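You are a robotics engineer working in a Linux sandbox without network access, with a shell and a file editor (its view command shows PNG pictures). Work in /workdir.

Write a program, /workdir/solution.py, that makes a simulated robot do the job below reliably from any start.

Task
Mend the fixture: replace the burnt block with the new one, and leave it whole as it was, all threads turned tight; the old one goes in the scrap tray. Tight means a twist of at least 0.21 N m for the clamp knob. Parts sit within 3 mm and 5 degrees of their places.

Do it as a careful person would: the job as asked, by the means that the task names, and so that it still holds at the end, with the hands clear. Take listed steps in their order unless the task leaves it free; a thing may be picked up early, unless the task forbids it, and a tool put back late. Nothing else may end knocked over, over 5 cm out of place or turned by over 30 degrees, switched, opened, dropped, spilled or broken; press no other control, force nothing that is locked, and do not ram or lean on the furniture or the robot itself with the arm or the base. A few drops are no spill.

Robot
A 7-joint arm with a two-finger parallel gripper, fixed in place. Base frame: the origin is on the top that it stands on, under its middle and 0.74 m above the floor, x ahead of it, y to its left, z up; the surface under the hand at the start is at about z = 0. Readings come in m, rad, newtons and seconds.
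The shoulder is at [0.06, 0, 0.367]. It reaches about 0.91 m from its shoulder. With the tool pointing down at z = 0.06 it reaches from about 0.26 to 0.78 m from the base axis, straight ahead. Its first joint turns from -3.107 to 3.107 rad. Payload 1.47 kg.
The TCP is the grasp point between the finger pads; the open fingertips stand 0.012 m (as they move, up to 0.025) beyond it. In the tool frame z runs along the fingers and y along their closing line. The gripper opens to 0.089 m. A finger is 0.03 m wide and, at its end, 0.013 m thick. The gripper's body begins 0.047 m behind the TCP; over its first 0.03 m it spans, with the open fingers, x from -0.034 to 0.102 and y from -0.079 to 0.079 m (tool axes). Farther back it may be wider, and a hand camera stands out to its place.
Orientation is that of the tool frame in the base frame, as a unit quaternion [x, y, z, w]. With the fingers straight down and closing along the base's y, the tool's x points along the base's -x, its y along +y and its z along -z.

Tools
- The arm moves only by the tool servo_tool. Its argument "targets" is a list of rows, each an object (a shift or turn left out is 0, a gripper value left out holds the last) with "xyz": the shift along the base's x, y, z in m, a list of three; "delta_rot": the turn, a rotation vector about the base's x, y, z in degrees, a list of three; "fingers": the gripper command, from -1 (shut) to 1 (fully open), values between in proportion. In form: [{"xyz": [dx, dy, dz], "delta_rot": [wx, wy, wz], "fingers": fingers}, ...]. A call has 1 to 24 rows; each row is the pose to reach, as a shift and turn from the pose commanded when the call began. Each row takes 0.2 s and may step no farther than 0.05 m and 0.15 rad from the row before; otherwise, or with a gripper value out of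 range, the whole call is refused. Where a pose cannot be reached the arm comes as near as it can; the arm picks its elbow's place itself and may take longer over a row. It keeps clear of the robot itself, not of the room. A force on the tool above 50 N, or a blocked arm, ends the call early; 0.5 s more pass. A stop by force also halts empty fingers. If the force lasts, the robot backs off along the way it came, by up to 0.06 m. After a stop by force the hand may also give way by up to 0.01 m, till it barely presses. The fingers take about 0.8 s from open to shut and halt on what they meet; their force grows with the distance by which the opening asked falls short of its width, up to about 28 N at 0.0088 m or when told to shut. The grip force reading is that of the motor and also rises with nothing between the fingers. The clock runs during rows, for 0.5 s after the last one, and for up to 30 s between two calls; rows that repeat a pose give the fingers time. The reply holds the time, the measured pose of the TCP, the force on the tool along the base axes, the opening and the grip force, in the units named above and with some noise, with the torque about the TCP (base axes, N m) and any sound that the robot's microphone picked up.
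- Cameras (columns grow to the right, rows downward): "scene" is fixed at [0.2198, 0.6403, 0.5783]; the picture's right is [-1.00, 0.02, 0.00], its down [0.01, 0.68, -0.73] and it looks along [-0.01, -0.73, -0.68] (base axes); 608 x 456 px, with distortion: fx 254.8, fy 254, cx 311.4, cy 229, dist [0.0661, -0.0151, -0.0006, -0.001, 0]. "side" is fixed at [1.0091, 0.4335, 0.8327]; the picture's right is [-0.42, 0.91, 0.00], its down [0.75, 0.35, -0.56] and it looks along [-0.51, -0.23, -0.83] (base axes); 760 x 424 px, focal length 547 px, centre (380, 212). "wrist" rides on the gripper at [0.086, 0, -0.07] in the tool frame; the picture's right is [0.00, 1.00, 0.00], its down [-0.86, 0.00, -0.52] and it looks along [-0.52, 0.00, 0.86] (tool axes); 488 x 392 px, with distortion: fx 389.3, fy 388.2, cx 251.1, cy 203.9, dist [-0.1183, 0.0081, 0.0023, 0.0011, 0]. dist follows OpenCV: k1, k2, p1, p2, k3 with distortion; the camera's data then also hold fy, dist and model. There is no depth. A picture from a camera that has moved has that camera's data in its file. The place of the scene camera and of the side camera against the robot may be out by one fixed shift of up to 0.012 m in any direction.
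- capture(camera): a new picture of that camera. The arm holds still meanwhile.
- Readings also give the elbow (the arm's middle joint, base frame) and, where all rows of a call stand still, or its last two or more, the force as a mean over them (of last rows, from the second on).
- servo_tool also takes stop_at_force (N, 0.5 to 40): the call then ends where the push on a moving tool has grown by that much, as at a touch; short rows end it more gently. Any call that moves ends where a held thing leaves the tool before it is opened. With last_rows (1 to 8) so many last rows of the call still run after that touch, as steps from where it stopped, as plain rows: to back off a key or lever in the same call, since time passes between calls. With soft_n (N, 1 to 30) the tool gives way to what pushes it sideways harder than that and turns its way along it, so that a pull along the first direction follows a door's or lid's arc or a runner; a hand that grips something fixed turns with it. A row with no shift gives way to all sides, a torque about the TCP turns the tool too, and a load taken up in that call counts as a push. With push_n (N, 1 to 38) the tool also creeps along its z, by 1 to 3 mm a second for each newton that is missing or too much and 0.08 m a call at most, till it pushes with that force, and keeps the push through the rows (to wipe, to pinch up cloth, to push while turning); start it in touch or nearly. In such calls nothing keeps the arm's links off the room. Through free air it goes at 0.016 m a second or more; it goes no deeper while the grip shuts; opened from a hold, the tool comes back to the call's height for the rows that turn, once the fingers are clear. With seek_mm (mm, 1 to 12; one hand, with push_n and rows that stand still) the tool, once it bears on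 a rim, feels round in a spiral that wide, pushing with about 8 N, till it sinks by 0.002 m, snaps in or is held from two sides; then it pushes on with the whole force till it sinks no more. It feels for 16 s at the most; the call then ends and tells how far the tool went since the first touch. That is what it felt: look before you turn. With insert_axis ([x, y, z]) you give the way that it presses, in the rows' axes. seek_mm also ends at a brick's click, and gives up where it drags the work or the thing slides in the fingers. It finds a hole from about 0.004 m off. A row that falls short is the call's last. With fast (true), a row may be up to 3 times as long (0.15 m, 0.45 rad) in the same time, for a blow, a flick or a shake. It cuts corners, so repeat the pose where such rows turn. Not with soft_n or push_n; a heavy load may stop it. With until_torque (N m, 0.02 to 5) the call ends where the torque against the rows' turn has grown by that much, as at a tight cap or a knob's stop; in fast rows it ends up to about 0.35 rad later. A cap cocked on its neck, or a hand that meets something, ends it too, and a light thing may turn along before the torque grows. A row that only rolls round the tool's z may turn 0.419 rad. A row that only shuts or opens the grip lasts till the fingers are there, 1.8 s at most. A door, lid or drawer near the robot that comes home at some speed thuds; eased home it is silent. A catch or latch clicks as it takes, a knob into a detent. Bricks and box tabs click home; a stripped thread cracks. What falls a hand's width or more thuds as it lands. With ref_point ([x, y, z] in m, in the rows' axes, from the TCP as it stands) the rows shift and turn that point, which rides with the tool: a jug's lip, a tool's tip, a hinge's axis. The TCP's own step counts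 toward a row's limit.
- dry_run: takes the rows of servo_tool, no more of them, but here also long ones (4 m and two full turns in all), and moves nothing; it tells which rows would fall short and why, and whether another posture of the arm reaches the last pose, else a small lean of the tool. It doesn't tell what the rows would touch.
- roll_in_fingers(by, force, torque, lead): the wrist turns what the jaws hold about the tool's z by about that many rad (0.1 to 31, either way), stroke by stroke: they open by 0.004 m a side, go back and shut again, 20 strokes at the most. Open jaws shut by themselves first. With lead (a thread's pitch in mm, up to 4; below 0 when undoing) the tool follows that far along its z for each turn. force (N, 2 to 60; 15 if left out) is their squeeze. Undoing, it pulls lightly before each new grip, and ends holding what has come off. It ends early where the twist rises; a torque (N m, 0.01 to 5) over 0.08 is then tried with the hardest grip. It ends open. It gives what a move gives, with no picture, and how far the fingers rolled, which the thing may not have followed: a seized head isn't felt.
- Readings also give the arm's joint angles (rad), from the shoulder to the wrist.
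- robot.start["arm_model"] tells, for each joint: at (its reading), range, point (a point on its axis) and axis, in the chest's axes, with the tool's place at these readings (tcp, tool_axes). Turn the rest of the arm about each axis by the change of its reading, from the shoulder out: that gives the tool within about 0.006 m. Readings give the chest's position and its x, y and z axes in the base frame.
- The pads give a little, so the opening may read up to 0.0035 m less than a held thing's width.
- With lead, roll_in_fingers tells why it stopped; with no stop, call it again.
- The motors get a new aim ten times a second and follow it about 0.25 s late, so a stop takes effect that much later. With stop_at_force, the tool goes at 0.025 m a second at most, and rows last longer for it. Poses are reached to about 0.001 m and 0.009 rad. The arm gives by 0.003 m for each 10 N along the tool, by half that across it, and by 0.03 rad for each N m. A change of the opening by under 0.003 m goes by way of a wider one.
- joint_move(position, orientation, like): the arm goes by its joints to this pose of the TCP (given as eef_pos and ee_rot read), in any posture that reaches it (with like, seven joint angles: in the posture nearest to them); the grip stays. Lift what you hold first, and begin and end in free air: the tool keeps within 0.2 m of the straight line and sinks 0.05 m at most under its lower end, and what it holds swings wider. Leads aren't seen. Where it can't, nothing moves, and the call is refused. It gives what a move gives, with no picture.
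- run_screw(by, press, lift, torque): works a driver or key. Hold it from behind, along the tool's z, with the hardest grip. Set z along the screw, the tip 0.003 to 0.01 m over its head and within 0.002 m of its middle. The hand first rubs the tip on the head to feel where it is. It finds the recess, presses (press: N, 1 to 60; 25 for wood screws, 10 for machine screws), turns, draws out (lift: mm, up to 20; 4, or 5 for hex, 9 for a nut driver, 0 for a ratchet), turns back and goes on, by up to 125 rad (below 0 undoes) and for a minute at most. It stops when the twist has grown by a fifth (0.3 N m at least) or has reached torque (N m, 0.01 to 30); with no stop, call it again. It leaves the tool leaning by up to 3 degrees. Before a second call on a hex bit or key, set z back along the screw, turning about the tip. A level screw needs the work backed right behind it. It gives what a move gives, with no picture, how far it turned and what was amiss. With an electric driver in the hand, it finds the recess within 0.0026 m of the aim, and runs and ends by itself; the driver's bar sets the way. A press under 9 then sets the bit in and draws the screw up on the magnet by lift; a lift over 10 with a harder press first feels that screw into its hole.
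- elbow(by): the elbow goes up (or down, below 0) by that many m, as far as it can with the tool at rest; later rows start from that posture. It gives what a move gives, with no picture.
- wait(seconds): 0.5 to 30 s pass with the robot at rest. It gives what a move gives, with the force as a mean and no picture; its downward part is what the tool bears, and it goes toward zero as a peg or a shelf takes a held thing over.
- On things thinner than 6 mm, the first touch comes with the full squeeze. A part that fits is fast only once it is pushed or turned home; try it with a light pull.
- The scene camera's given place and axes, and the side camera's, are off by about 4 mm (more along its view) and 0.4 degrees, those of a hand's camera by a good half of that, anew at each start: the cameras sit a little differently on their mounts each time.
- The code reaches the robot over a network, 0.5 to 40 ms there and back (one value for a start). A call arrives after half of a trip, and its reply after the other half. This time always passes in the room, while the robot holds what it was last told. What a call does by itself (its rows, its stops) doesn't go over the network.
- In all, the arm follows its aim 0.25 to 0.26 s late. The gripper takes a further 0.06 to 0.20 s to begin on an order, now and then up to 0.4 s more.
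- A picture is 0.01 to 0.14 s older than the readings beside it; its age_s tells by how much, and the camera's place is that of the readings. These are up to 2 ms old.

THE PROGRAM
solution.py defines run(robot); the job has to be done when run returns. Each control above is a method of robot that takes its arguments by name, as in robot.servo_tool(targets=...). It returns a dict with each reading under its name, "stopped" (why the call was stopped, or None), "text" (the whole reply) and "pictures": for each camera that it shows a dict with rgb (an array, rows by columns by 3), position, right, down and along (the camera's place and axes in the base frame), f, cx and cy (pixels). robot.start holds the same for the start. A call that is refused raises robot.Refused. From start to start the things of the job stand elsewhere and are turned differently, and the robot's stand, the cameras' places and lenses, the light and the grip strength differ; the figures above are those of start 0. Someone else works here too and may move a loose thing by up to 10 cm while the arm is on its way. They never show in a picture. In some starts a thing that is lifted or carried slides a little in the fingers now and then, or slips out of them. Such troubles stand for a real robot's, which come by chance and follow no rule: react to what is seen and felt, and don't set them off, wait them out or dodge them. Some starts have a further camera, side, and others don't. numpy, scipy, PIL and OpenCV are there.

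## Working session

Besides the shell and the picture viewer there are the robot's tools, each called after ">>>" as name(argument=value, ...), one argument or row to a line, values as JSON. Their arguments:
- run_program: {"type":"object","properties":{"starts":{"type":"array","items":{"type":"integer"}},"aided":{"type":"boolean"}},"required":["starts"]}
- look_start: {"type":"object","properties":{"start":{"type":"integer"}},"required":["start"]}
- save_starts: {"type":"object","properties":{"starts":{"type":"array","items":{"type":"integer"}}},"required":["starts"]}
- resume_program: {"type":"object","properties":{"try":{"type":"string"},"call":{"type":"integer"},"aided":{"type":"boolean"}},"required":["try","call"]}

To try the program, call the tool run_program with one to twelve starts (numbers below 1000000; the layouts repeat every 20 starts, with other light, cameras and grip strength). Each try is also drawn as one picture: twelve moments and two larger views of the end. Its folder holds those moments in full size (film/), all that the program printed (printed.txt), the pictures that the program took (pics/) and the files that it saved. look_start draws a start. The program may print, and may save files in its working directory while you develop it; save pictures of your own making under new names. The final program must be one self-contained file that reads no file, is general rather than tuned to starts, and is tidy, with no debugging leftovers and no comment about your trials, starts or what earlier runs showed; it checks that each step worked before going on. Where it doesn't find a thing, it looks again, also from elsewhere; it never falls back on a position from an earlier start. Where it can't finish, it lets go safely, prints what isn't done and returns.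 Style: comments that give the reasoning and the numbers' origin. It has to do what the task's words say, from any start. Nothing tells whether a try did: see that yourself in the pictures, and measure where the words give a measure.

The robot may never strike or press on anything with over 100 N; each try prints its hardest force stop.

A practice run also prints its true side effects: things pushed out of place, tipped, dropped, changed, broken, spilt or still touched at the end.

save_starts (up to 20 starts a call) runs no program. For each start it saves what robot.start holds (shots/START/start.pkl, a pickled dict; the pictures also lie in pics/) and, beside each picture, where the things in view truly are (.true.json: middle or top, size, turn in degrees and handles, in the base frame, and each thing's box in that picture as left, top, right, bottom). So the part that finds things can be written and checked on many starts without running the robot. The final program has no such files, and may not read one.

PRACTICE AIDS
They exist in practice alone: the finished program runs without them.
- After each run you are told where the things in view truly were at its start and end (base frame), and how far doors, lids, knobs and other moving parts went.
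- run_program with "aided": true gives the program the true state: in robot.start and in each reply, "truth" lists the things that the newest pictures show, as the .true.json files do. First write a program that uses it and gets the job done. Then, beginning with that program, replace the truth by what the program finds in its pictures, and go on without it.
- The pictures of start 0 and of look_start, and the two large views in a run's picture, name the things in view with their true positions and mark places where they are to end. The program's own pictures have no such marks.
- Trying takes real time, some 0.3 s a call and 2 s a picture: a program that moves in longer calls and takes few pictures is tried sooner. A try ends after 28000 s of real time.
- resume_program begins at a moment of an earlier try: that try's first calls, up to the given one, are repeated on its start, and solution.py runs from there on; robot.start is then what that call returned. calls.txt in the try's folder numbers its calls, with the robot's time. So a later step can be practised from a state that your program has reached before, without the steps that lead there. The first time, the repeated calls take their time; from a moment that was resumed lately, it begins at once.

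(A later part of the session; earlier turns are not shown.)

```bash
cd /workdir; cat dev/p1_vision.py | head -520
```

```text
"""Mend the test fixture: swap its burnt block for the new one.

The order is the leaflet's, first backwards and then forwards: knob off, guide
plate off, burnt block into the scrap tray, new block in, plate on, knob tight.

Things are found by colour, then measured by fitting their edges to pictures of
the hand camera, which is first calibrated on the bolted-down fixture. Whatever
is loose is looked at again just before it is gripped, measured again in the
fingers before it is fitted, and checked after it is let go.

Units are metres and radians. A pose is a 4 x 4 matrix; a thing's own frame
lies in the middle of its foot, with x along its length and z up.
"""
import contextlib
import itertools

import cv2
import numpy as np
from numpy.linalg import inv, norm
from scipy.spatial import ConvexHull, cKDTree
from scipy.spatial.transform import Rotation

MM = 1e-3
DEG = np.pi / 180
UP = np.array([0.0, 0.0, 1.0])


# ---------------------------------------------------------------- poses

def pose(xyz=(0, 0, 0), turn=(0, 0, 0)):
    """The pose of a shift and a rotation vector."""
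    T = np.eye(4)
    T[:3, :3] = cv2.Rodrigues(np.array(turn, float))[0]
    T[:3, 3] = xyz
    return T


def level(x, y, yaw, z=0.0):
    return pose((x, y, z), (0, 0, yaw))


def pointing_down(xyz, yaw):
    """A tool pose with the fingers down; the camera looks along the heading yaw."""
    return pose(xyz, (0, 0, yaw)) @ pose(turn=(0, np.pi, 0))


def apply(T, points):
    return np.asarray(points) @ T[:3, :3].T + T[:3, 3]


def raised(T, by):
    return pose((0, 0, by)) @ T


def nudged(T, step, about=(0, 0, 0)):
    """T shifted and turned along the base axes, about a point of its own frame."""
    centre = apply(T, about)
    return pose(centre + step[:3], step[3:6]) @ pose(-centre) @ T


def turn_between(A, B):
    return Rotation.from_matrix(B[:3, :3] @ A[:3, :3].T).as_rotvec()


def heading(T):
    return np.arctan2(T[1, 0], T[0, 0])


def tilt(T):
    return np.arccos(np.clip(T[2, 2], -1, 1))


def wrapped(angle, period=2 * np.pi):
    return (angle + period / 2) % period - period / 2


def unit(v):
    return v / np.maximum(norm(v, axis=-1, keepdims=True), 1e-12)


def grid(*axes):
    return np.array(list(itertools.product(*axes)), float)


# ---------------------------------------------------------------- shapes

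class Solid:
    """A convex body, given by its corners in millimetres."""

    def __init__(self, corners):
        self.corners = np.array(corners, float) * MM
        self.planes = np.unique(ConvexHull(self.corners).equations.round(7), axis=0)

    def distance(self, points):
        """A lower bound on the distance of points from it; negative inside."""
        return (points @ self.planes[:, :3].T + self.planes[:, 3]).max(-1)

    def blocks(self, points, eye, behind=False):
        """Which points it hides from the eye (with behind: or is the backdrop of)."""
        height = points @ self.planes[:, :3].T + self.planes[:, 3] + 0.1 * MM
        rate = unit(eye - points) @ self.planes[:, :3].T
        rate[np.abs(rate) < 1e-9] = 1e-9
        cut = -height / rate
        enter = np.where(rate < 0, cut, -np.inf).max(1)
        leave = np.where(rate > 0, cut, np.inf).min(1)
        return leave > (enter if behind else np.maximum(enter, 0))


def box(length, width, z0, z1, x=0, y=0):
    return Solid(grid((x - length / 2, x + length / 2), (y - width / 2, y + width / 2), (z0, z1)))


def circle(diameter, z, sides=24):
    angle = np.arange(sides) * 2 * np.pi / sides
    return np.c_[diameter / 2 * np.cos(angle), diameter / 2 * np.sin(angle), np.full(sides, z)]


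def turned(*rings):
    """A body of revolution from (diameter, height) pairs."""
    return Solid(np.vstack([circle(d, z) for d, z in rings]))


def rectangle(length, width, z, x=0):
    return np.array([(x + i * length / 2, j * width / 2, z) for i, j in ((-1, -1), (1, -1), (1, 1), (-1, 1))])


def along_loop(corners, spacing):
    """Evenly spaced points on a closed polygon, and its direction at each."""
    sides = np.roll(corners, -1, 0) - corners
    ends = np.cumsum(norm(sides, axis=1))
    at = np.arange(spacing / 2, ends[-1], spacing)
    k = np.searchsorted(ends, at)
    way = unit(sides)[k]
    return corners[k] + sides[k] - way * (ends[k] - at)[:, None], way


class Shape:
    """A thing as convex solids, plus the creases (closed loops, mm) that show on it.

    colours: for each solid, the colours that it may show; the first of all is the thing's own.
    handle: the box (mm) that the pads may bear on. tips: the fingertips' height (mm) over
    its foot in the proper grip. rests: the turns (degrees) in which it can come to lie.
    floors: the heights (mm) at which it is expected to. tint: weights of red, green and blue
    that set it off from all round it. walls: its true build, if it is hollow. marks: patches
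    (mm) on its top that look alike, and tell the top from the underside.
    """

    def __init__(self, colours, solids, creases=(), is_round=False, handle=None, tips=0, rests=(), floors=(0,),
                 tint=None, walls=None, marks=()):
        self.colours, self.solids, self.is_round = [names.split() for names in colours], solids, is_round
        self.tint, self.walls, self.marks = tint, walls or solids, np.array(marks) * MM
        self.upended = pose((0, 0, solids[0].corners[:, 2].max()), (np.pi, 0, 0))   # leaves its body in place
        self.creases = [np.array(loop) * MM for loop in creases]
        self.corners = np.vstack([s.corners for s in solids])
        self.middle = (self.corners.min(0) + self.corners.max(0)) / 2
        self.size = np.ptp(self.corners, axis=0)
        self.tips, self.floors = tips * MM, floors
        self.rests = [np.eye(4)] + [pose(turn=np.array(turn) * DEG) for turn in rests]
        # Corners alone would let the stud pass through the middle of the long plate.
        spread = grid(np.linspace(-1, 1, 15), (-1, 0, 1), (0,)) * np.ptp(solids[0].corners, axis=0) / 2
        self.points = self.corners if is_round else np.vstack([self.corners, spread])
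        if handle:
            self.handle = grid(*np.linspace(handle.corners.min(0), handle.corners.max(0), 5).T)

    def lowest(self, T):
        return apply(T, self.corners)[:, 2].min()

    def off_floor(self, T):
        """How far it is over the nearest of its floors."""
        return min(self.lowest(T) - np.array(self.floors) * MM, key=abs)

    def resting(self, T, xy):
        """The pose T, shifted so that it lies on the bench with its middle at xy."""
        return pose((*(xy - apply(T, self.middle)[:2]), -self.lowest(T))) @ T

    def edges(self, view, T):
        """Points of the edges that the view should show, the edges' directions, and which are on the outline."""
        to_camera = inv(view.pose) @ T
        eye = inv(to_camera)[:3, 3]
        spacing = 3 * norm(eye - self.middle) / view.focal[0]       # about every third pixel
        points, ways = [], []
        for solid in self.solids:
            q = apply(to_camera, solid.corners)
            rim = cv2.convexHull((q[:, :2] / np.maximum(q[:, 2:], 1e-3)).astype('f'), returnPoints=False)
            p, w = along_loop(solid.corners[rim.ravel()], spacing)
            keep = np.ones(len(p), bool)
            for other in self.solids:
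                if other is not solid:      # a part's outline hardly shows against the part itself
                    keep &= ~other.blocks(p, eye, behind=bool(self.colours))
            points.append(p[keep])
            ways.append(w[keep])
        outline = cKDTree(view.pixels(apply(T, np.vstack(points))))
        for loop in self.creases:
            p, w = along_loop(loop, spacing)
            keep = outline.query(view.pixels(apply(T, p)))[0] > 4   # closer edges blur into one
            for solid in self.solids:
                if solid.distance(loop).max() > -0.5 * MM:          # a recess is not hidden by its host
                    keep &= ~solid.blocks(p, eye)
            points.append(p[keep])
            ways.append(w[keep])
        points, ways = np.vstack(points), np.vstack(ways)
        keep = view.shows(apply(T, points))
        return points[keep], ways[keep], (np.arange(len(points)) < outline.n)[keep]


# The parts' sizes (mm) were measured in pictures of the hand camera.
POCKET_X = 52           # both pockets, from the stud
POCKET_FLOOR = 16       # the top of the base
RIM_TOP = 21
PLATE_SEAT = 30         # the plate lies on the blocks' shoulders and the stud's collar
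KNOB_SEAT = 42
STUD_TOP = 54
THREAD_START = 49.5     # height of the knob's foot when it rests on the first turn
PITCH = 1.25            # an M8 stud
BRIDGE = 56             # between the plate's two recesses, which are 34 mm wide and 5 mm deep
TRAY_FLOOR = 4

BASE = box(188, 88, 0, POCKET_FLOOR)
STUD = turned((8, 0), (8, STUD_TOP))
FRAME = [BASE, STUD, turned((16, 0), (16, PLATE_SEAT))] + [box(54, 40, 0, RIM_TOP, x) for x in (-POCKET_X, POCKET_X)]
PATCH = grid(*[np.linspace(-1, 1, 9)] * 2, (0,))
PINS = [centre + 1.8 * PATCH for centre in grid(np.linspace(-12.5, 12.5, 6), (-6, 6), (20.3,))]
# On a block the fingertips must stay above its pocket's rim, 5 mm over its foot.
BLOCK_BUILD = dict(
    solids=[box(44, 30, 0, 14),
            Solid(np.vstack([rectangle(32, 20, 14), rectangle(32, 20, 18.5), rectangle(29, 17, 20)]))],
    creases=[rectangle(44, 30, z) for z in (0, 14)] + [rectangle(14, 30, x, 7)[:, ::-1] for x in (-22, 22)],
    handle=box(44, 30, 0, 14), tips=6.8, rests=[(90, 0, 0), (0, 90, 0), (180, 0, 0)], tint=(0.4, 0.8, -1.2), marks=PINS)
BLOCK = Shape(['orange', 'orange'], floors=(0, POCKET_FLOOR), **BLOCK_BUILD)
# In the fingers its outline fits two pitches, 30 degrees apart; from so close, its top's chamfers tell which it is.
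CHAMFERS = [np.array([(16, -10, 18.5), (16, 10, 18.5), (14.5, 8.5, 20), (14.5, -8.5, 20)]) * (end, 1, 1)
            for end in (-1, 1)]
HELD_BLOCK = Shape(['orange', 'orange'], **{**BLOCK_BUILD, 'creases': BLOCK_BUILD['creases'] + CHAMFERS})
BURNT = Shape(['orange black', 'black'], floors=(0, TRAY_FLOOR, POCKET_FLOOR), **BLOCK_BUILD)
RECESS_SIDES = [((x, 18, 12) + 4 * PATCH) * (1, side, 1) for x in (-66, -52, -38, 38, 52, 66) for side in (-1, 1)]
PLATE = Shape(['white'], [box(174, 54, 0, 12)],
              [loop for z in (0, 12) for loop in (rectangle(174, 54, z), circle(9.8, z))]
              + [rectangle(33, 21, z, x) for x in (-POCKET_X, POCKET_X) for z in (0, 7)],
              handle=box(30, 54, 0, 12), tips=2, rests=[(0, 90, 0), (90, 0, 0)], floors=(0, PLATE_SEAT),
              marks=RECESS_SIDES)
KNOB = Shape(['black', 'black'], [turned((20, 0), (20, 17)), turned((32, 17), (32, 27.4), (18, 29.4), (2, 30))],
             is_round=True, handle=box(10, 10, 15, 28), tips=10, rests=[(90, 0, 0), (70, 0, 0), (180, 0, 0)])
TRAY = Shape(['red white orange black'],
             [Solid(np.vstack([rectangle(*size, z) for z in (0, 27.5) for size in ((128.5, 99), (119, 108.5))]))],
             tint=(1, -1, 0), walls=[box(130, 110, 0, TRAY_FLOOR)] + [box(5, 110, 0, 28, x=x) for x in (-62.5, 62.5)]
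             + [box(130, 5, 0, 28, y=y) for y in (-52.5, 52.5)])
TRAY_FACE = grid(np.linspace(-58, 58, 9), np.linspace(-48, 48, 9), (TRAY_FLOOR,)) * MM
FIXTURE = Shape([], [BASE, box(174, 54, PLATE_SEAT, KNOB_SEAT)],
                [rectangle(174, 54, KNOB_SEAT)]
                + [rectangle(33, 21, PLATE_SEAT + 7, x) for x in (-POCKET_X, POCKET_X)])
# The leaflet is a board that leans back by 30 degrees over its foot; its front faces -y.
LEAFLET = Shape([], [Solid([(x, y, z) for x in (-210, 210) for y, z in ((-97, 0), (-93, 0), (54, 265), (58, 263))]),
                     box(420, 193, 0, 3)])


def fingertip(opening):
    """How far the fingertips stand beyond the TCP (felt on the bench at six openings)."""
    return np.interp(opening, np.array([0, 18, 31, 53, 71, 89]) * MM,
                     np.array([24.3, 25.2, 24.9, 22.9, 18.6, 12.4]) * MM)


def finger_solids(opening):
    """Each finger's pad, with the 1.5 mm next to it that lie in its shadow, and its wider links (tool frame)."""
    tip, half = fingertip(opening) / MM, opening / 2 / MM
    return [solid for side in (-1, 1) for solid in (
        box(32, 15.5, tip - 60, tip, y=side * (half + 6.25)),
        box(36, 30, tip - 65, tip - 28, y=side * (half + 19)))]


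# ---------------------------------------------------------------- pictures

def camera_pose(picture):
    T = np.eye(4)
    T[:3, :3] = Rotation.from_matrix(np.array([picture[k] for k in ('right', 'down', 'along')]).T).as_matrix()
    T[:3, 3] = picture['position']
    return T


MAT_RATIOS = np.array([0.14, 0.07])     # log G/R and log G/B of the green bench mat in neutral light; grey has 0


def colour_ratios(rgb):
    smooth = cv2.GaussianBlur(rgb, (0, 0), 1.0) + 4         # the offset calms the ratios in dark places
    return smooth, np.log(smooth[..., 1:2] / smooth[..., ::2])


def white_balanced(rgb):
    """The picture less its colour cast, and the mat's brightness in it. A cast can be as strong as the mat's own
    colour, so the mat is taken to be the greenest of the large pale patches, if that stands out from grey."""
    smooth, ratios = colour_ratios(rgb)
    pale, greenness = (np.abs(ratios) < 0.45).all(2), ratios.sum(2)
    least, most = np.percentile(greenness[pale], (5, 98))
    patch = pale & (greenness > most - 0.1)
    cast, light = np.median(ratios[patch], axis=0), 140.0   # the mat's usual brightness
    # The mat is 0.2 greener than any grey, be that the neutral one or the least green of the picture.
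    if cast.sum() > min(0.1, least + 0.19):
        cast, light = cast - MAT_RATIOS, np.median(smooth[..., 1][patch])
    return rgb * np.exp([cast[0], 0, cast[1]], dtype='f'), light


def colour_masks(rgb, mat_light):
    """Sort the pixels of a balanced picture by colour, with the mat as grey card."""
    smooth, ratios = colour_ratios(rgb)
    a, b = np.moveaxis(ratios - MAT_RATIOS, 2, 0)                   # the mat is at 0, grey at (-0.13, -0.07)
    light = smooth.max(2) / mat_light
    mat = (a + b > -0.095) & (a > -0.09) & (np.abs(b) < 0.12) & (light > 0.3)
    blue = (b < -0.17) & (a > 0.02) & (light > 0.3)
    red, green, blue_part = np.exp(-ratios[..., 0]), 1.0, np.exp(-ratios[..., 1])
    hue = (red - green) / np.maximum(red - blue_part, 1e-3)         # yellow 0.1, orange 0.45, red 1
    vivid = red - np.minimum(blue_part, green) > 0.25 * red
    grey = ~mat & ~blue & ~vivid
    relief = np.abs(light - cv2.blur(light, (9, 9)))
    return {'mat': mat, 'white': grey & (light > 0.72), 'black': grey & (light <= 0.72),
            'orange': vivid & (hue > 0.27) & (hue < 0.72),
            'red': vivid & (hue > 0.8) & (red > 1.3),
            'print': ~mat & (cv2.dilate(relief, np.ones((15, 15), np.uint8)) > 0.15)}


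class View:
    """A picture with its camera. For the hand camera also the tool's pose and the fingers."""

    def __init__(self, picture, mount=None, correction=None, opening=0.0):
        self.rgb, mat_light = white_balanced(np.asarray(picture['rgb'], 'f')[..., :3])
        self.height, self.width = self.rgb.shape[:2]
        self.focal = np.array([picture['f'], picture.get('fy', picture['f'])], float)
        self.centre = np.array([picture['cx'], picture['cy']], float)
        self.lens = np.array(picture.get('dist', np.zeros(5)), float)
        self.given = self.pose = camera_pose(picture)
        self.masks = colour_masks(self.rgb, mat_light)
        self.screens = []                                           # (solid, pose) of all that hides edges
        self.open = np.ones((self.height, self.width), bool)        # where the hand is not in the way
        if mount is not None:
            self.pose = self.given @ correction
            self.tool = self.given @ inv(mount)
            self.cover(finger_solids(opening), self.tool)

    def cover(self, solids, T):
        """Leave out what these solids, right in front of the lens, hide."""
        self.screens += [(solid, T) for solid in solids]
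        self.open &= ~self.silhouette(solids, T, grow=5)

    def lens_pixels(self, q):
        """Pixels of points in the camera's frame (OpenCV's lens model)."""
        x, y = np.moveaxis(q[..., :2] / np.maximum(q[..., 2:], 1e-3), -1, 0)
        k1, k2, p1, p2, k3 = self.lens
        # The polynomial folds back far outside the picture, so it is held at the corners' radius.
        r2 = np.minimum(x * x + y * y, 1.3 * np.sum((self.centre / self.focal) ** 2))
        gain = 1 + r2 * (k1 + r2 * (k2 + r2 * k3))
        bent = np.stack([x * gain + 2 * p1 * x * y + p2 * (r2 + 2 * x * x),
                         y * gain + 2 * p2 * x * y + p1 * (r2 + 2 * y * y)], -1)
        return np.clip(bent * self.focal + self.centre, -4000, 4000)

    def pixels(self, points):
        return self.lens_pixels(apply(inv(self.pose), points))

    def point_at(self, pixel, z):
        """Where a pixel's ray meets the height z; None if it doesn't."""
        matrix = np.array([[self.focal[0], 0, self.centre[0]], [0, self.focal[1], self.centre[1]], [0, 0, 1]])
        flat = cv2.undistortPoints(np.array([[pixel]], float), matrix, self.lens).ravel()
        ray = self.pose[:3, :3] @ np.r_[flat, 1]
        return self.pose[:3, 3] + ray * (z - self.pose[2, 3]) / ray[2] if ray[2] < -0.1 else None

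    def inside(self, uv, border):
        return (uv >= border).all(-1) & (uv <= (self.width - 1 - border, self.height - 1 - border)).all(-1)

    def shows(self, points):
        """Which points are in the picture and not behind anything known."""
        seen = self.inside(self.pixels(points), 5)
        for solid, T in self.screens:
            back = inv(T)
            seen &= ~solid.blocks(apply(back, points), apply(back, self.pose[:3, 3]))
        return seen

    def sample(self, colour, points):
        """For each point: whether it is in view, and whether it has that colour there."""
        uv = self.pixels(points)
        u, v = np.moveaxis(np.clip(uv.round().astype(int), 0, (self.width - 1, self.height - 1)), -1, 0)
        seen = self.inside(uv, 1) & self.open[v, u]
        return seen, seen & self.masks[colour][v, u]

    def share(self, colour, points):
        """Of the points in view, the share that has that colour."""
        seen, has = self.sample(colour, points)
        return has.sum() / max(seen.sum(), 1)

    def silhouette(self, solids, T, grow=0):
        canvas = np.zeros((self.height, self.width), np.uint8)
        to_camera = inv(self.pose) @ T
        for solid in solids:
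            uv = self.lens_pixels(apply(to_camera, solid.corners))
            cv2.fillConvexPoly(canvas, cv2.convexHull((uv * 8).astype(np.int32)), 1, shift=3)
        if grow:
            canvas = cv2.dilate(canvas, np.ones((2 * grow + 1,) * 2, np.uint8))
        return canvas.view(bool)

    def find_edges(self, uv, normal, reach, tint, outline):
        """The offset (px) and strength of the best colour step within reach, across each edge point.
        With a tint only that counts, and on an outline it must fall outward."""
        steps = np.arange(-reach - 1.5, reach + 1.51, 0.5)
        profile = 0
        for aside in (-1.5, 0, 1.5):            # averaged along the edge against the grain
            at = (uv + aside * normal[:, ::-1] * (1, -1))[:, None] + steps[:, None] * normal[:, None]
            profile = profile + cv2.remap(self.rgb, at.astype('f'), None, cv2.INTER_CUBIC,
                                          borderMode=cv2.BORDER_REPLICATE) / 3
        fall = profile[:, :-2] - profile[:, 2:]
        slope = norm(fall, axis=2)
        if tint:
            slope[outline] = np.maximum(fall[outline] @ tint, 0)
        before, here, after, steps = slope[:, :-2], slope[:, 1:-1], slope[:, 2:], steps[2:-2]
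        peaks = here * ((here > before) & (here >= after))
        best = np.arange(len(uv)), (peaks * np.exp(-0.5 * (steps / reach) ** 2)).argmax(1)
        vertex = 0.25 * (before - after) / np.minimum(before - 2 * here + after, -1e-6)
        return steps[best[1]] + np.clip(vertex[best], -0.25, 0.25), peaks[best]


# ---------------------------------------------------------------- fitting

EDGE_CONTRAST = 4.5     # grey levels a pixel; the mat's own grain is about a third of this


def edge_matches(shape, view, T, reach):
    """Model edge points, the picture's edges next to them, their normals, and how many were sought."""
    points, ways, outline = shape.edges(view, T)
    if not len(points):
        return points, np.zeros((0, 2)), np.zeros((0, 2)), 0
    uv = view.pixels(apply(T, points))
    normal = unit(view.pixels(apply(T, points + 0.1 * MM * ways)) - uv)[:, ::-1] * (1, -1)
    offset, strength = view.find_edges(uv, normal, reach, shape.tint, outline)
    found = strength > EDGE_CONTRAST
    return points[found], (uv + offset[:, None] * normal)[found], normal[found], len(points)


def agreement(shape, views, T):
    """The share of the shape's edges that lie on an edge of the picture, in the worst view."""
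    shares = []
    near = 1.2 if len(views) == 1 else 2.0      # px; views disagree by what the calibration leaves
    for view in views:
        points, uv, _, sought = edge_matches(shape, view, T, 3)
        shares.append(np.sum(norm(view.pixels(apply(T, points)) - uv, axis=1) < near) / max(sought, 20))
    return min(shares)


def fit_edges(shape, views, model, spread, reaches=(7, 5, 3, 2, 2)):
    """Robust Gauss-Newton on edge distances. model(x) sets the cameras and returns the
    thing's pose; spread is how far each entry of x may be expected to stray from 0."""
    spread = np.array(spread, float)
    x = np.zeros(len(spread))

    def misses(x):
        T = model(x * spread)
        return np.concatenate([((view.pixels(apply(T, p)) - uv) * n).sum(1)
                               for view, (p, uv, n, _) in zip(views, matches)])

    for reach in reaches:
        T = model(x * spread)
        matches = [edge_matches(shape, view, T, reach) for view in views]
        if sum(len(m[0]) for m in matches) < 12:
            break
        miss = misses(x)
        slope = np.stack([(misses(x + 1e-3 * e) - miss) / 1e-3 for e in np.eye(len(x))], 1)
        step = np.zeros(len(x))
        for _ in range(6):
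            # Neighbouring points err together, so each counts as good to 2 px only.
            weighted = slope.T / (1 + ((miss + slope @ step) / (0.3 * reach)) ** 2) / 2 ** 2
            step = -np.linalg.solve(weighted @ slope + np.eye(len(x)), weighted @ miss + x)
        x = x + step
    return model(x * spread)


# How far a fit may shift (x, y, z) and turn (about x, y, z) a thing.
LYING_FLAT = (20 * MM, 20 * MM, 0.05 * MM, 0.03 * DEG, 0.03 * DEG, 20 * DEG)
LEVEL = (20 * MM, 20 * MM, 20 * MM, 0.03 * DEG, 0.03 * DEG, 20 * DEG)
ANY_WAY = (20 * MM,) * 3 + (20 * DEG,) * 3


def fit_pose(shape, views, T, spread, **options):
    return fit_edges(shape, views, lambda x: nudged(T, x, shape.middle), spread, **options)


def levelled(shape, T):
    """T, tipped by the least angle that makes one of its axes plumb."""
    axes = np.vstack([T[:3, :3].T, -T[:3, :3].T])
    up = axes[axes[:, 2].argmax()]
    return nudged(T, np.r_[0, 0, 0, unit(np.cross(up, UP)) * np.arccos(min(up[2], 1))], shape.middle)


def fit_at_rest(shape, views, T):
    """The plainest pose that explains the pictures: flat on a known floor, else level, else anyhow."""
    if shape is TRAY:
        return fit_pose(shape, views, T, LYING_FLAT, reaches=(12, 8, 5, 3, 2))
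    free = fit_pose(shape, views, T, ANY_WAY)
    sunk = max(-shape.lowest(free) / MM, 0)         # nothing is under the bench, so such a fit counts for less
    needed = agreement(shape, views, free) - 0.08 - 0.05 * sunk
    for start in (T, free):
        flat = fit_pose(shape, views, levelled(shape, start), LEVEL)
        trials = [flat]
        if abs(shape.off_floor(flat)) < 4 * MM or shape.lowest(flat) < 0:
            sight = views[-1].pose[:3, 3] - flat[:3, 3]
            on_floor = pose(-shape.off_floor(flat) * sight / sight[2]) @ flat
            trials.insert(0, fit_pose(shape, views, on_floor, LYING_FLAT, reaches=(4, 3, 2)))
        for trial in trials:
            if agreement(shape, views, trial) >= needed:
                return trial
    return free


def wrong_face(shape, views, T):
    """Top and underside have the same outline; says whether the pictures show the other one than T has up.
    In the mean picture of the marks, less any even slope, a top spans 13 grey levels or more, an underside 1."""
    upright = T[2, 2] > 0
    if not shape.marks.size or abs(T[2, 2]) < 0.7 or (shape is BURNT and upright):
        return False
    spans = []
    for view in views:
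        marks = [patch for patch in apply(T, shape.marks * (1, 1, upright)) if view.shows(patch[[0, -1]]).all()]
        if len(marks) >= 3:
            grey = view.rgb.mean(2)
            mean = cv2.remap(grey, view.pixels(marks).astype('f'), None, cv2.INTER_LINEAR).mean(0)
            slope = PATCH + UP
            spans.append(np.ptp(mean - slope @ np.linalg.lstsq(slope, mean, rcond=None)[0]))
```

```bash
cd /workdir; sed -n 520,710p dev/p1_vision.py
```

```text
            spans.append(np.ptp(mean - slope @ np.linalg.lstsq(slope, mean, rcond=None)[0]))
    return bool(spans) and (max(spans) > 6) != upright


def colour_share(shape, view, T):
    """The share of the thing's pixels that have its colours, in its worst solid."""
    left = view.open
    eye = apply(inv(T), view.pose[:3, 3])
    distance = [abs(solid.corners[:, 2].mean() - eye[2]) for solid in shape.solids]     # they are stacked along z
    whole = np.count_nonzero(view.silhouette(shape.solids, T) & left)
    shares = []
    for k in np.argsort(distance):
        drawn = view.silhouette([shape.solids[k]], T) & left
        left = left & ~drawn
        if np.count_nonzero(drawn) > max(0.25 * whole, 30):
            shares.append(np.any([view.masks[colour][drawn] for colour in shape.colours[k]], axis=0).mean())
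    return min(shares, default=0.0)


def likeness(shape, views, T):
    """0 to 1: how well both edges and colours bear out the pose."""
    return agreement(shape, views, T) * min(1.0, min(colour_share(shape, view, T) for view in views) / 0.6)


SURE, LIKELY, FAINT = 0.85, 0.55, 0.35      # likeness of a clean match, a usable one, and one worth a second look


def climb(score, T, steps, about):
    """Pattern search for the pose of highest score; steps are rows of shift and turn."""
    best = score(T)
    for scale in (1, 0.5, 0.25):
        for _ in range(12):
            start = best
            for step, sign in itertools.product(steps, (scale, -scale)):
                trial = nudged(T, sign * step, about)
                value = score(trial)
                if value > best:
                    best, T = value, trial
            if best == start:
                break
    return best, T


def blobs(view, shape, ignore=False):
    """Patches of the shape's colour and about its size: (filled mask, its middle in space)."""
    mask = view.masks[shape.colours[0][0]] & view.open & ~np.asarray(ignore)
    mask = cv2.morphologyEx(mask.astype(np.uint8), cv2.MORPH_OPEN, np.ones((2, 2), np.uint8))
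    # The scorch mark cuts the burnt block's orange into pieces, up to 25 mm apart.
    gap = int(np.clip(25 * MM * view.focal[0] / view.pose[2, 3], 3, 61)) if shape is BURNT else 3
    joined = cv2.morphologyEx(mask, cv2.MORPH_CLOSE, np.ones((gap | 1,) * 2, np.uint8))
    for contour in cv2.findContours(joined, cv2.RETR_EXTERNAL, cv2.CHAIN_APPROX_SIMPLE)[0]:
        hull = cv2.convexHull(contour)
        moments = cv2.moments(hull)
        if moments['m00'] < 20:
            continue
        point = view.point_at(np.array([moments['m10'], moments['m01']]) / moments['m00'], shape.middle[2])
        if point is None or norm(point[:2]) > 1.0:      # well out of the arm's reach
            continue
        depth = apply(inv(view.pose), point)[2]
        if 0.25 < moments['m00'] * (depth / view.focal[0]) ** 2 / (shape.size[0] * shape.size[1]) < 4:
            yield cv2.fillConvexPoly(np.zeros_like(mask), hull, 1).view(bool), point


def fit_blob(shape, view, blob, point, rest=np.eye(4), any_height=False):
    """The pose, lying as in rest, whose silhouette best covers the blob; and their overlap (0 to 1)."""
    area = np.count_nonzero(blob & view.open)

    def overlap(T):
        drawn = view.silhouette(shape.solids, T) & view.open
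        both = np.count_nonzero(drawn & blob)
        return both / max(np.count_nonzero(drawn) + area - both, 1)

    T = max((shape.resting(level(0, 0, yaw) @ rest, point[:2]) for yaw in np.arange(24) * 15 * DEG), key=overlap)
    stride = shape.size[0] / 15
    steps = [(stride, 0, 0, 0, 0, 0), (0, stride, 0, 0, 0, 0), (0, 0, 0, 0, 0, 8 * DEG)]
    if any_height:
        steps.append((*(10 * MM * unit(view.pose[:3, 3] - point)), 0, 0, 0))
    return climb(overlap, T, np.array(steps), shape.middle)


def propped_plates(view, point):
    """The likeliest rough poses of the plate near a point. On or against the fixture, its white runs into that of
    the label and the rims; so its face, with the two windows, is sought in every plane that it may lie in."""
    cell = 3 * MM

    def plane(length, width):
        return np.insert(np.mgrid[-length:length + 1, -width:width + 1].T * cell, 2, PLATE.size[2], axis=2)

    def whiteness(points):
        seen, white = view.sample('white', points)
        return np.where(seen, white, 0.5).astype('f')

    def best(matches, count):
        return [T for _, T in sorted(matches, key=lambda match: -match[0])[:count]]

    face, field = plane(31, 11), plane(55, 35)          # the plate with a rim of 6 mm; and 7 cm all round that
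    x, y, _ = np.moveaxis(np.abs(face) / MM, 2, 0)
    weights = np.where((x < 87) & (y < 27) & ~((np.abs(x - POCKET_X) < 16) & (y < 10)), 1, -1.5).astype('f')
    matches = []
    for z, yaw, roll, pitch in grid((0, 15, 30), range(0, 180, 6), (-22, 0, 22), (-25, -12, 0, 12, 25)):
        T = pose(view.point_at(view.pixels(point), z * MM), yaw * DEG * UP) @ pose(turn=(roll * DEG, pitch * DEG, 0))
        _, score, _, at = cv2.minMaxLoc(cv2.matchTemplate(whiteness(apply(T, field)), weights, cv2.TM_CCORR))
        matches.append((score, T @ pose(field[at[::-1]] - face[0, 0])))
    nearer = np.r_[8 * MM * unit(view.pose[:3, 3] - point), 0, 0, 0]
    steps = np.vstack([np.diag([cell, cell, cell, 8 * DEG, 8 * DEG, 2 * DEG]), nearer])
    return best([climb(lambda T: (whiteness(apply(T, face)) * weights).sum(), T, steps, PLATE.middle)
                 for T in best(matches, 8)], 3)


def sightings(shape, views, ignore):
    """Rough poses of all that could be the shape lying on the bench, the likeliest first."""
    found = []
    ring = along_loop(rectangle(*(shape.size[:2] + 80 * MM), 0), 10 * MM)[0]
    for view in views:
        for blob, point in blobs(view, shape, ignore(view)):
            overlap, T = fit_blob(shape, view, blob, point)
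            seen, mat = view.sample('mat', apply(T, ring))      # the leaflet's drawings have no mat round them
            if overlap > 0.4:
                found.append((overlap + mat.sum() / max(seen.sum(), 1) / 2 + seen.mean() / 4, T))
    return [T for _, T in sorted(found, key=lambda entry: -entry[0])]


# ---------------------------------------------------------------- the bench from above

BENCH_CORNER, BENCH_SIZE = np.array([-0.45, -0.95]), np.array([1.55, 1.9])    # the arm's reach, and a margin


def bench_cells(cell):
    return np.moveaxis(np.indices((BENCH_SIZE / cell).astype(int)), 0, -1) * cell + BENCH_CORNER


def bench_map(views, colour, z, cell):
    """For each cell of the bench, whether some view shows the colour at the height z there."""
    points = np.insert(bench_cells(cell), 2, z, axis=2)
    return np.any([view.sample(colour, points)[1] for view in views], axis=0)


def bench_outline(views):
    """The mat's hull, as a tall solid: walls stand only beyond it."""
    cell = 10 * MM
    mat = cv2.erode(bench_map(views, 'mat', 0, cell).astype(np.uint8), np.ones((5, 5), np.uint8))     # drops specks
    points = np.vstack([bench_cells(cell)[mat > 0] / MM, circle(400, 0)[:, :2]])    # the robot stands on it, too
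    return Solid(np.vstack([np.insert(points, 2, z, axis=1) for z in (-3000, 3000)]))


def match_pattern(views, pattern, cell, yaws, bias=lambda cells, yaw: 0):
    """The best score of a pattern of (colour, weight, points in mm), and the level pose that has it."""
    pad = int(np.ceil(max(norm(points[:, :2], axis=1).max() for *_, points in pattern) * MM / cell))
    layers = [(np.pad(bench_map(views, colour, z * MM, cell), pad) * np.float32(weight / len(points)),
               points[points[:, 2] == z] * MM)
              for colour, weight, points in pattern for z in np.unique(points[:, 2])]
    cells = bench_cells(cell)
    rows, columns = cells.shape[:2]
    best = -np.inf, None
    for yaw in yaws:
        total = np.zeros((rows, columns), 'f')
        for image, points in layers:
            for i, j in (apply(level(0, 0, yaw), points)[:, :2] / cell).round().astype(int) + pad:
                total += image[i:i + rows, j:j + columns]
        total = cv2.blur(total, (3, 3)) + bias(cells, yaw)      # the blur picks the middle of a plateau
        if total.max() > best[0]:
            best = total.max(), level(*cells.reshape(-1, 2)[total.argmax()], yaw)
    return best


def find_fixture(view):
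    """A white frame with a dark knob and two windows, as an island on the mat; the score is 1 at most."""
    frame = np.vstack([grid((-78, -62, -46, -30, 30, 46, 62, 78), (-21, 21), (KNOB_SEAT,)),
                       grid((-82, 82), (-10, 10), (KNOB_SEAT,))])
    dark = np.vstack([grid((-POCKET_X - 6, -POCKET_X + 6, POCKET_X - 6, POCKET_X + 6), (0,), (PLATE_SEAT + 6,)),
                      grid((-7, 7), (-7, 7), (68,))])
    island = grid(np.linspace(-85, 85, 7), (-36, 0, 36), (POCKET_FLOOR,))
    shore = along_loop(rectangle(260, 140, 0), 30)[0]
    pattern = [('white', 0.5, frame), ('white', -0.3, dark), ('mat', -0.7, island), ('red', -0.7, island),
               ('mat', 0.5, shore)]
    return match_pattern([view], pattern, 4 * MM, np.arange(0, 180, 5) * DEG)


def find_leaflet(views, fixture):
    """The leaflet: printed paper, no mat within its outline, and mat all round its foot."""
    board = np.array([(x, -95 + 0.575 * z, z) for x, z in grid(np.linspace(-198, 198, 11), (12, 70, 130, 190, 250))])
    foot = grid(np.linspace(-198, 198, 11), (-85, 0, 85), (0,))
    pattern = [('mat', -2.0, np.vstack([board, foot])), ('mat', 1.0, along_loop(rectangle(446, 219, 0), 20)[0]),
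               ('print', 0.6, board)]

    def facing_away(cells, yaw):        # it is there to be read at work
        return -0.3 * (unit(fixture[:2, 3] - cells) @ (np.sin(yaw), -np.cos(yaw)) < 0.2)

    return match_pattern(views, pattern, 8 * MM, np.arange(0, 360, 3) * DEG, facing_away)
```

```bash
cd /workdir; sed -n 1,340p dev/p2_robot.py
```

```text
# ---------------------------------------------------------------- the arm's build

class Trouble(Exception):
    """A step went wrong in a way that a new look and a new try may mend."""


class Stuck(Exception):
    """The job can't go on."""


# From the robot's data sheet and arm model.
SHOULDER = np.array([0.06, 0.0, 0.367])
UPPER_ARM, FOREARM = 0.2977, 0.3512
WRIST_BACK, WRIST_ASIDE = 0.247, 0.076      # the wrist's centre, from the TCP
REACH = 0.635           # shoulder to wrist; the stretched arm has 0.649
FOLDED = 0.16           # the same, with the elbow 0.1 rad from its end
NEAREST = 0.21          # the TCP from the shoulder's axis; only low down can leaning fingers get nearer
TWIST = 2.65            # the last joint ends at 3.05 rad
FULL_OPENING = 0.089
HIGH = 0.37             # TCP height at which the fingertips are 8 cm over the leaflet, the tallest thing
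# The robot's own column and the overhanging plate of its stand, the latter as the side camera shows it.
STAND = [box(320, 355, 0, 100, y=42), box(150, 150, 0, 450, x=60)]
# A mast stands on that plate's rear left corner. The arm's middle needs this much room from the mast's:
# 25 mm for the mast, 60 mm for a link, and 40 mm that the controller keeps between them.
MAST, MAST_ROOM = np.array([-0.112, 0.17]), 0.125
# The hand as balls (x, y, z, radius; mm, tool frame): body, camera, side box, wrist.
HAND = np.array([(0, 0, -85, 46), (0, 48, -72, 32), (0, -48, -72, 32), (45, 0, -80, 36), (78, 0, -85, 34),
                 (92, 0, -58, 16), (-35, 0, -95, 35), (0, 0, -140, 52), (0, 0, -195, 55), (0, 0, -247, 60)]) * MM
# The forearm as balls (from the wrist toward the elbow, to the arm's right, radius; mm): it is cranked.
FOREARM_BALLS = np.array([(0, -10, 62), (0, 60, 67), (45, 55, 62), (90, 45, 60), (160, 20, 65)]) * MM


def bearing(point):
    return np.arctan2(point[1], point[0] - SHOULDER[0])


def radius(point):
    return norm(point[:2] - SHOULDER[:2])


def outward(point):
    return unit((point - SHOULDER) * (1, 1, 0))


def leaning_out(point, angle):
    """The turn that swings the fingers, at that point, away from the robot."""
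    return pose(turn=angle * np.cross(outward(point), UP))


def wrist_centre(T):
    along, out = T[:3, 2], outward(T[:3, 3])
    return T[:3, 3] - WRIST_BACK * along - WRIST_ASIDE * unit(out - along * (out @ along))


def elbow_above(wrist):
    """Where the elbow is when it is as high as it can be."""
    span = min(norm(wrist - SHOULDER), UPPER_ARM + FOREARM)
    way = unit(wrist - SHOULDER)
    ahead = (UPPER_ARM ** 2 - FOREARM ** 2 + span ** 2) / (2 * span)
    return SHOULDER + ahead * way + np.sqrt(max(UPPER_ARM ** 2 - ahead ** 2, 0)) * unit(UP - way * way[2])


def forearm_centres(T, elbow=None):
    wrist = wrist_centre(T)
    back = unit((elbow_above(wrist) if elbow is None else elbow) - wrist)
    return wrist + FOREARM_BALLS[:, :2] @ (back, unit(np.cross(back, T[:3, 2])))


def wrist_bend(T):
    """The tool's angle to the forearm's axis, in the arm's plane and across it.
    That axis dips 12.75 degrees more than the line from the elbow."""
    wrist = wrist_centre(T)
    out = outward(wrist)
    tool, forearm = (np.arctan2(-way[2], way @ out) for way in (T[:3, 2], wrist - elbow_above(wrist)))
    return tool - forearm - 12.75 * DEG, abs(np.arcsin(T[:3, 2] @ np.cross(UP, out)))


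def mast_gap(T):
    return norm(np.linspace(elbow_above(wrist_centre(T)), T[:3, 3], 15)[:, :2] - MAST, axis=1).min() - MAST_ROOM


def stretch(T):
    return norm(wrist_centre(T) - SHOULDER)


def in_reach(T):
    """T, moved toward the shoulder's axis or away from it as far as the arm needs."""
    while stretch(T) > REACH and radius(T[:3, 3]) > 2 * NEAREST:
        T = pose(-2 * MM * outward(T[:3, 3])) @ T
    while stretch(T) < FOLDED:
        T = pose(2 * MM * outward(T[:3, 3])) @ T
    return T


def lean_and_twist(T):
    """The tool's lean (a rotation vector, in axes that turn with the arm) and the last joint's angle."""
    local = (pose(turn=(0, 0, -bearing(T[:3, 3]))) @ T)[:3, :3]
    lean = unit(np.cross(-UP, local[:, 2])) * np.arccos(np.clip(-local[2, 2], -1, 1))
    return lean, wrapped(-heading(pose(turn=-lean)[:3, :3] @ local))


def tool_pose(point, twist, lean=(0, 0, 0)):
    """The inverse of lean_and_twist."""
    return level(*point[:2], bearing(point), point[2]) @ pose(turn=lean) @ pointing_down((0, 0, 0), np.pi - twist)


def backed_off(T, by):
    return T @ pose((0, 0, -by))


def straight(A, B, stride=0.03):
    """Poses from A to B (without A), close enough together to be rows of one move."""
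    turn = turn_between(A, B)
    count = int(max(norm(B[:3, 3] - A[:3, 3]) / stride, norm(turn) / 0.12)) + 1
    return [nudged(A, np.r_[B[:3, 3] - A[:3, 3], turn] * (k + 1) / count) for k in range(count)]


def arc(A, B, twist, height, bulge):
    """Poses from A to B: up to the height, round the shoulder's axis, and down.
    The twist runs on from the last joint's reading, so that it never meets its end."""
    def polar(T):
        return np.r_[bearing(T[:3, 3]), radius(T[:3, 3]), np.r_[lean_and_twist(T)]]

    start, end = polar(A), polar(B)
    start[-1] = twist + wrapped(start[-1] - twist)
    count = int(max(norm(B[:2, 3] - A[:2, 3]) / 0.02, abs(end[-1] - start[-1]) / 0.2, 2))
    straightens = wrist_bend(A)[0] * wrist_bend(B)[0] < 0      # with a sideways lean the wrist would flip there
    nearest = np.interp(height, (0.1, 0.3), (NEAREST, NEAREST + 0.06))      # higher up, the hand is beside the column
    corners = [A]
    for share in np.linspace(0, 1, count + 1):
        angle, far, *lean, twist = start + share * (end - start)
        if straightens:
            lean[0] = np.interp(share, (0, 0.3, 0.7, 1), (start[2], 0, 0, end[2]))
        far = max(far + bulge * np.sin(np.pi * share), nearest)
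        point = np.array([SHOULDER[0] + far * np.cos(angle), far * np.sin(angle), height])
        corners.append(in_reach(tool_pose(point, twist, lean)))
    corners.append(B)
    return [T for a, b in zip(corners, corners[1:]) for T in straight(a, b)]


def finger_points(opening):
    """Points on both fingers; at the tips so close together that no wall of the tray fits between."""
    tip, half = fingertip(opening) / MM, opening / 2 / MM
    finger = np.vstack([grid(np.linspace(-15, 15, 7), np.linspace(half, half + 13, 4), (tip,)),
                        grid((-15, 0, 15), (half, half + 13), (tip - 14,)),
                        grid((-16, 16), (half + 30,), (tip - 30, tip - 50))]) * MM
    return np.vstack([finger, finger * (1, -1, 1)])


class Arm:
    """The robot's controls, in terms of tool poses."""

    def __init__(self, robot):
        self.robot = robot
        self.note(robot.start)
        self.mount = inv(self.tool) @ camera_pose(robot.start['pictures']['wrist'])
        self.correction = np.eye(4)         # the true hand camera, in the frame of the stated one
        self.before = self.tool             # where the last move began
        self.grip = None                    # the held thing's pose in the tool frame

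    def note(self, reply):
        self.reply = reply
        self.tool = pose(reply['eef_pos'], Rotation.from_quat(reply['ee_rot']).as_rotvec())
        self.opening = reply['width']
        self.joints = reply['joint angles']
        self.twist = self.joints[-1]
        return reply['stopped']

    def do(self, control, **arguments):
        """Call a control; returns why it stopped, or None."""
        try:
            return self.note(getattr(self.robot, control)(**arguments))
        except self.robot.Refused as refusal:
            raise Trouble(f'{control} was refused: {refusal}')

    def view(self, picture):
        return View(picture, self.mount, self.correction, self.opening)

    def picture(self, camera):
        return self.robot.capture(camera=camera)['pictures'][camera]

    def follow(self, path, **options):
        """Run the poses as rows. They count from the measured pose, which makes up for any sag."""
        start = self.before = self.tool
        for first in range(0, len(path), 24):
            leg = path[first:first + 24]
            rows = [{'xyz': (T[:3, 3] - start[:3, 3]).tolist(), 'delta_rot': (turn_between(start, T) / DEG).tolist()}
                    for T in leg]
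            stopped = self.do('servo_tool', targets=rows, **options)
            if stopped:
                return stopped
            start = leg[-1]
        return None

    def feel_to(self, goal, force):
        """A slow straight move that ends at a touch; says whether it did."""
        return bool(self.follow(straight(self.tool, goal, 5 * MM), stop_at_force=force))

    def settle(self, goal, about=(0, 0, 0), force=6):
        """Bring a point of the tool frame to within 0.45 mm: a single move misses by up to 1 mm."""
        for _ in range(7):
            miss, askew = apply(goal, about) - apply(self.tool, about), norm(turn_between(self.tool, goal))
            if norm(miss[:2]) < 0.45 * MM and abs(miss[2]) < 0.8 * MM and askew < 0.6 * DEG:
                break
            if self.feel_to(goal, force):
                break

    def set_opening(self, opening):
        self.do('servo_tool', targets=[{'fingers': float(np.clip(2 * opening / FULL_OPENING - 1, -1, 1))}])

    def raise_elbow(self):
        """Clearances are reckoned with the elbow up; swung aside, it could meet the leaflet or a wall."""
        for allowed in (3 * MM, 15 * MM, 15 * MM):
            if self.elbow_droop() > allowed:
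                self.do('elbow', by=float(self.elbow_droop() + 3 * MM))

    def elbow_droop(self):
        return elbow_above(wrist_centre(self.tool))[2] - self.reply['elbow'][2]

    def swing(self, T, like):
        """Go to T by the joints, in the posture nearest to these angles."""
        orientation = Rotation.from_matrix(T[:3, :3]).as_quat().tolist()
        self.do('joint_move', position=T[:3, 3].tolist(), orientation=orientation, like=np.array(like).tolist())


# ---------------------------------------------------------------- the bench

class Thing:
    def __init__(self, name, shape, T=None):
        self.name, self.shape, self.pose = name, shape, T
        self.cramped = []       # places (xy) where it could be had only with a makeshift grip
        self.shaky = False      # whether it has slid in the fingers, or could not be made out there
        self.doubted = {}       # for each check, whether it held things up last time

    def in_doubt(self, check, passed):
        """A failed check calls for a fresh start. If it then fails again, the picture is at fault (the hand's
        shade dulls colours and edges), and the work goes on by feel."""
        self.doubted[check] = not passed and not self.doubted.get(check)
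        return self.doubted[check]


PLAY = 10 * MM          # between each open finger and the thing
MAP_CELL = 5 * MM


def map_index(xy):
    cells = np.clip(((xy - BENCH_CORNER) / MAP_CELL).round(), 0, (BENCH_SIZE / MAP_CELL).astype(int) - 1)
    return tuple(np.moveaxis(cells.astype(int), -1, 0))


class Bench:
    """What stands where, and how the hand gets about among it."""

    def __init__(self, robot):
        self.arm = Arm(robot)
        self.cameras = [name for name in robot.start['pictures'] if name != 'wrist']
        self.overviews = [View(robot.start['pictures'][name]) for name in self.cameras]
        self.overviews.append(self.arm.view(robot.start['pictures']['wrist']))
        self.outline = bench_outline(self.overviews)
        self.frame = None                   # the pose of the fixture's base
        self.leaflet = Thing('leaflet', LEAFLET)
        self.tray = Thing('scrap tray', TRAY)
        self.knob = Thing('knob', KNOB)
        self.plate = Thing('guide plate', PLATE)
        self.burnt = Thing('burnt block', BURNT)
        self.sound = Thing('sound block', BLOCK)
        self.new = Thing('new block', BLOCK)
        self.parts = [self.knob, self.plate, self.burnt, self.sound, self.new]
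        self.things = self.parts + [self.tray, self.leaflet]
        self.held = None
        self.free = np.zeros(bench_cells(MAP_CELL).shape[:2], bool)     # where bare mat was seen
        self.failed = []                    # tool poses that led to trouble

    # -- room

    def solids(self, things):
        """(solid, pose) of the fixture's base and of those things that lie at a known place."""
        placed = [(solid, thing.pose) for thing in things if thing.pose is not None and thing is not self.held
                  for solid in thing.shape.walls]
        return placed + [(solid, self.frame) for solid in FRAME if self.frame is not None]

    def clearance(self, poses, opening=None, empty=False):
        """Over these tool poses: the least gap at the fingers and the load, and that at the hand and forearm."""
        fine = finger_points(self.arm.opening if opening is None else opening)
        if self.held and not empty:
            fine = np.vstack([fine, apply(self.arm.grip, self.held.shape.points)])
        centres = np.array([np.vstack([apply(T, fine), apply(T, HAND[:, :3]), forearm_centres(T)]) for T in poses])
        distance = centres[..., 2].copy()
        for solid, T in self.solids(self.things):
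            distance = np.minimum(distance, solid.distance(apply(inv(T), centres)))
        hand = np.s_[:, :-len(FOREARM_BALLS)]       # the arm itself keeps its links off its stand
        for solid in STAND:
            distance[hand] = np.minimum(distance[hand], solid.distance(centres[hand]))
        room = distance[:, len(fine):] - np.r_[HAND[:, 3], FOREARM_BALLS[:, 2]]
        return distance[:, :len(fine)].min(), min(room.min(), *map(mast_gap, poses))

    def overhang(self, T):
        """How far the hand stands out over the bench's outline."""
        return (self.outline.distance(apply(T, HAND[:, :3])) + HAND[:, 3]).max()

    def effort(self, T, opening=None, gap=0.8 * MM, empty=False):
        """What speaks against a tool pose; infinite where it can't be taken."""
        lean, twist = lean_and_twist(T)
        if not FOLDED < stretch(T) < REACH or abs(twist) > TWIST or (radius(T[:3, 3]) < NEAREST and T[2, 3] > 0.1):
            return np.inf
        fine, room = self.clearance([T], opening, empty)
        if fine < gap or room < 0:
            return np.inf
        tried = sum(1.5 * (1 - apart / 0.08) for F in self.failed       # what failed will fail close by, too
                    if (apart := norm(T[:3, 3] - F[:3, 3])) < 0.08 and norm(turn_between(T, F)) < 20 * DEG)
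        # A sideways lean uses up travel of the last joint; with the wrist nearly straight, it may flip it over.
        bend, sideways = wrist_bend(T)
        flips = sideways > max(8 * DEG, 3 * bend) or bend < 0 and norm(lean) > 15 * DEG
        return (0.1 * abs(twist - self.arm.twist) + max(abs(twist) + 1.2 * sideways - 2, 0) + norm(lean) + 1.5 * flips
                + max(1 - room / (30 * MM), 0) + max(self.overhang(T) / 0.1, 0) + tried)

    def ways_to(self, goal):
        """Paths to the goal, the lowest first: what slips from low down stays upright and near."""
        arm = self.arm
        if norm(goal[:3, 3] - arm.tool[:3, 3]) < 0.12 and norm(turn_between(arm.tool, goal)) < 15 * DEG:
            yield straight(arm.tool, goal)
        lowest = max(arm.tool[2, 3], goal[2, 3])
        heights = [lowest + by for by in (0, 0.02, 0.04, 0.07, 0.12, 0.2) if lowest + by < HIGH] + [max(HIGH, lowest)]
        bulges = {bulge: abs(bulge) / 2 for bulge in (0, -0.03, -0.06, 0.06, -0.14, 0.14)}
        if self.held:                   # keep it 10 cm in from the bench's edge
            for bulge in bulges:
                way = np.array(arc(arm.tool, goal, arm.twist, lowest, bulge))[:, :3, 3]
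                bulges[bulge] += max(self.outline.distance(way).max() + 0.1, 0)
        for height, bulge in sorted(itertools.product(heights, bulges), key=lambda way: way[0] + bulges[way[1]]):
            yield arc(arm.tool, goal, arm.twist, height, bulge)

    def clear_way(self, goal):
        """The first path that is as clear as its ends; failing that, the clearest, if any will do. However tight
        the ends are, the fingers and the load keep 10 mm in between: else the stud could pass between two rows."""
        ends = [self.arm.tool, goal]
        wanted = np.minimum(self.clearance(ends), 15 * MM) - 1.5 * MM
        path, best = None, -np.inf
        for way in self.ways_to(goal):
```

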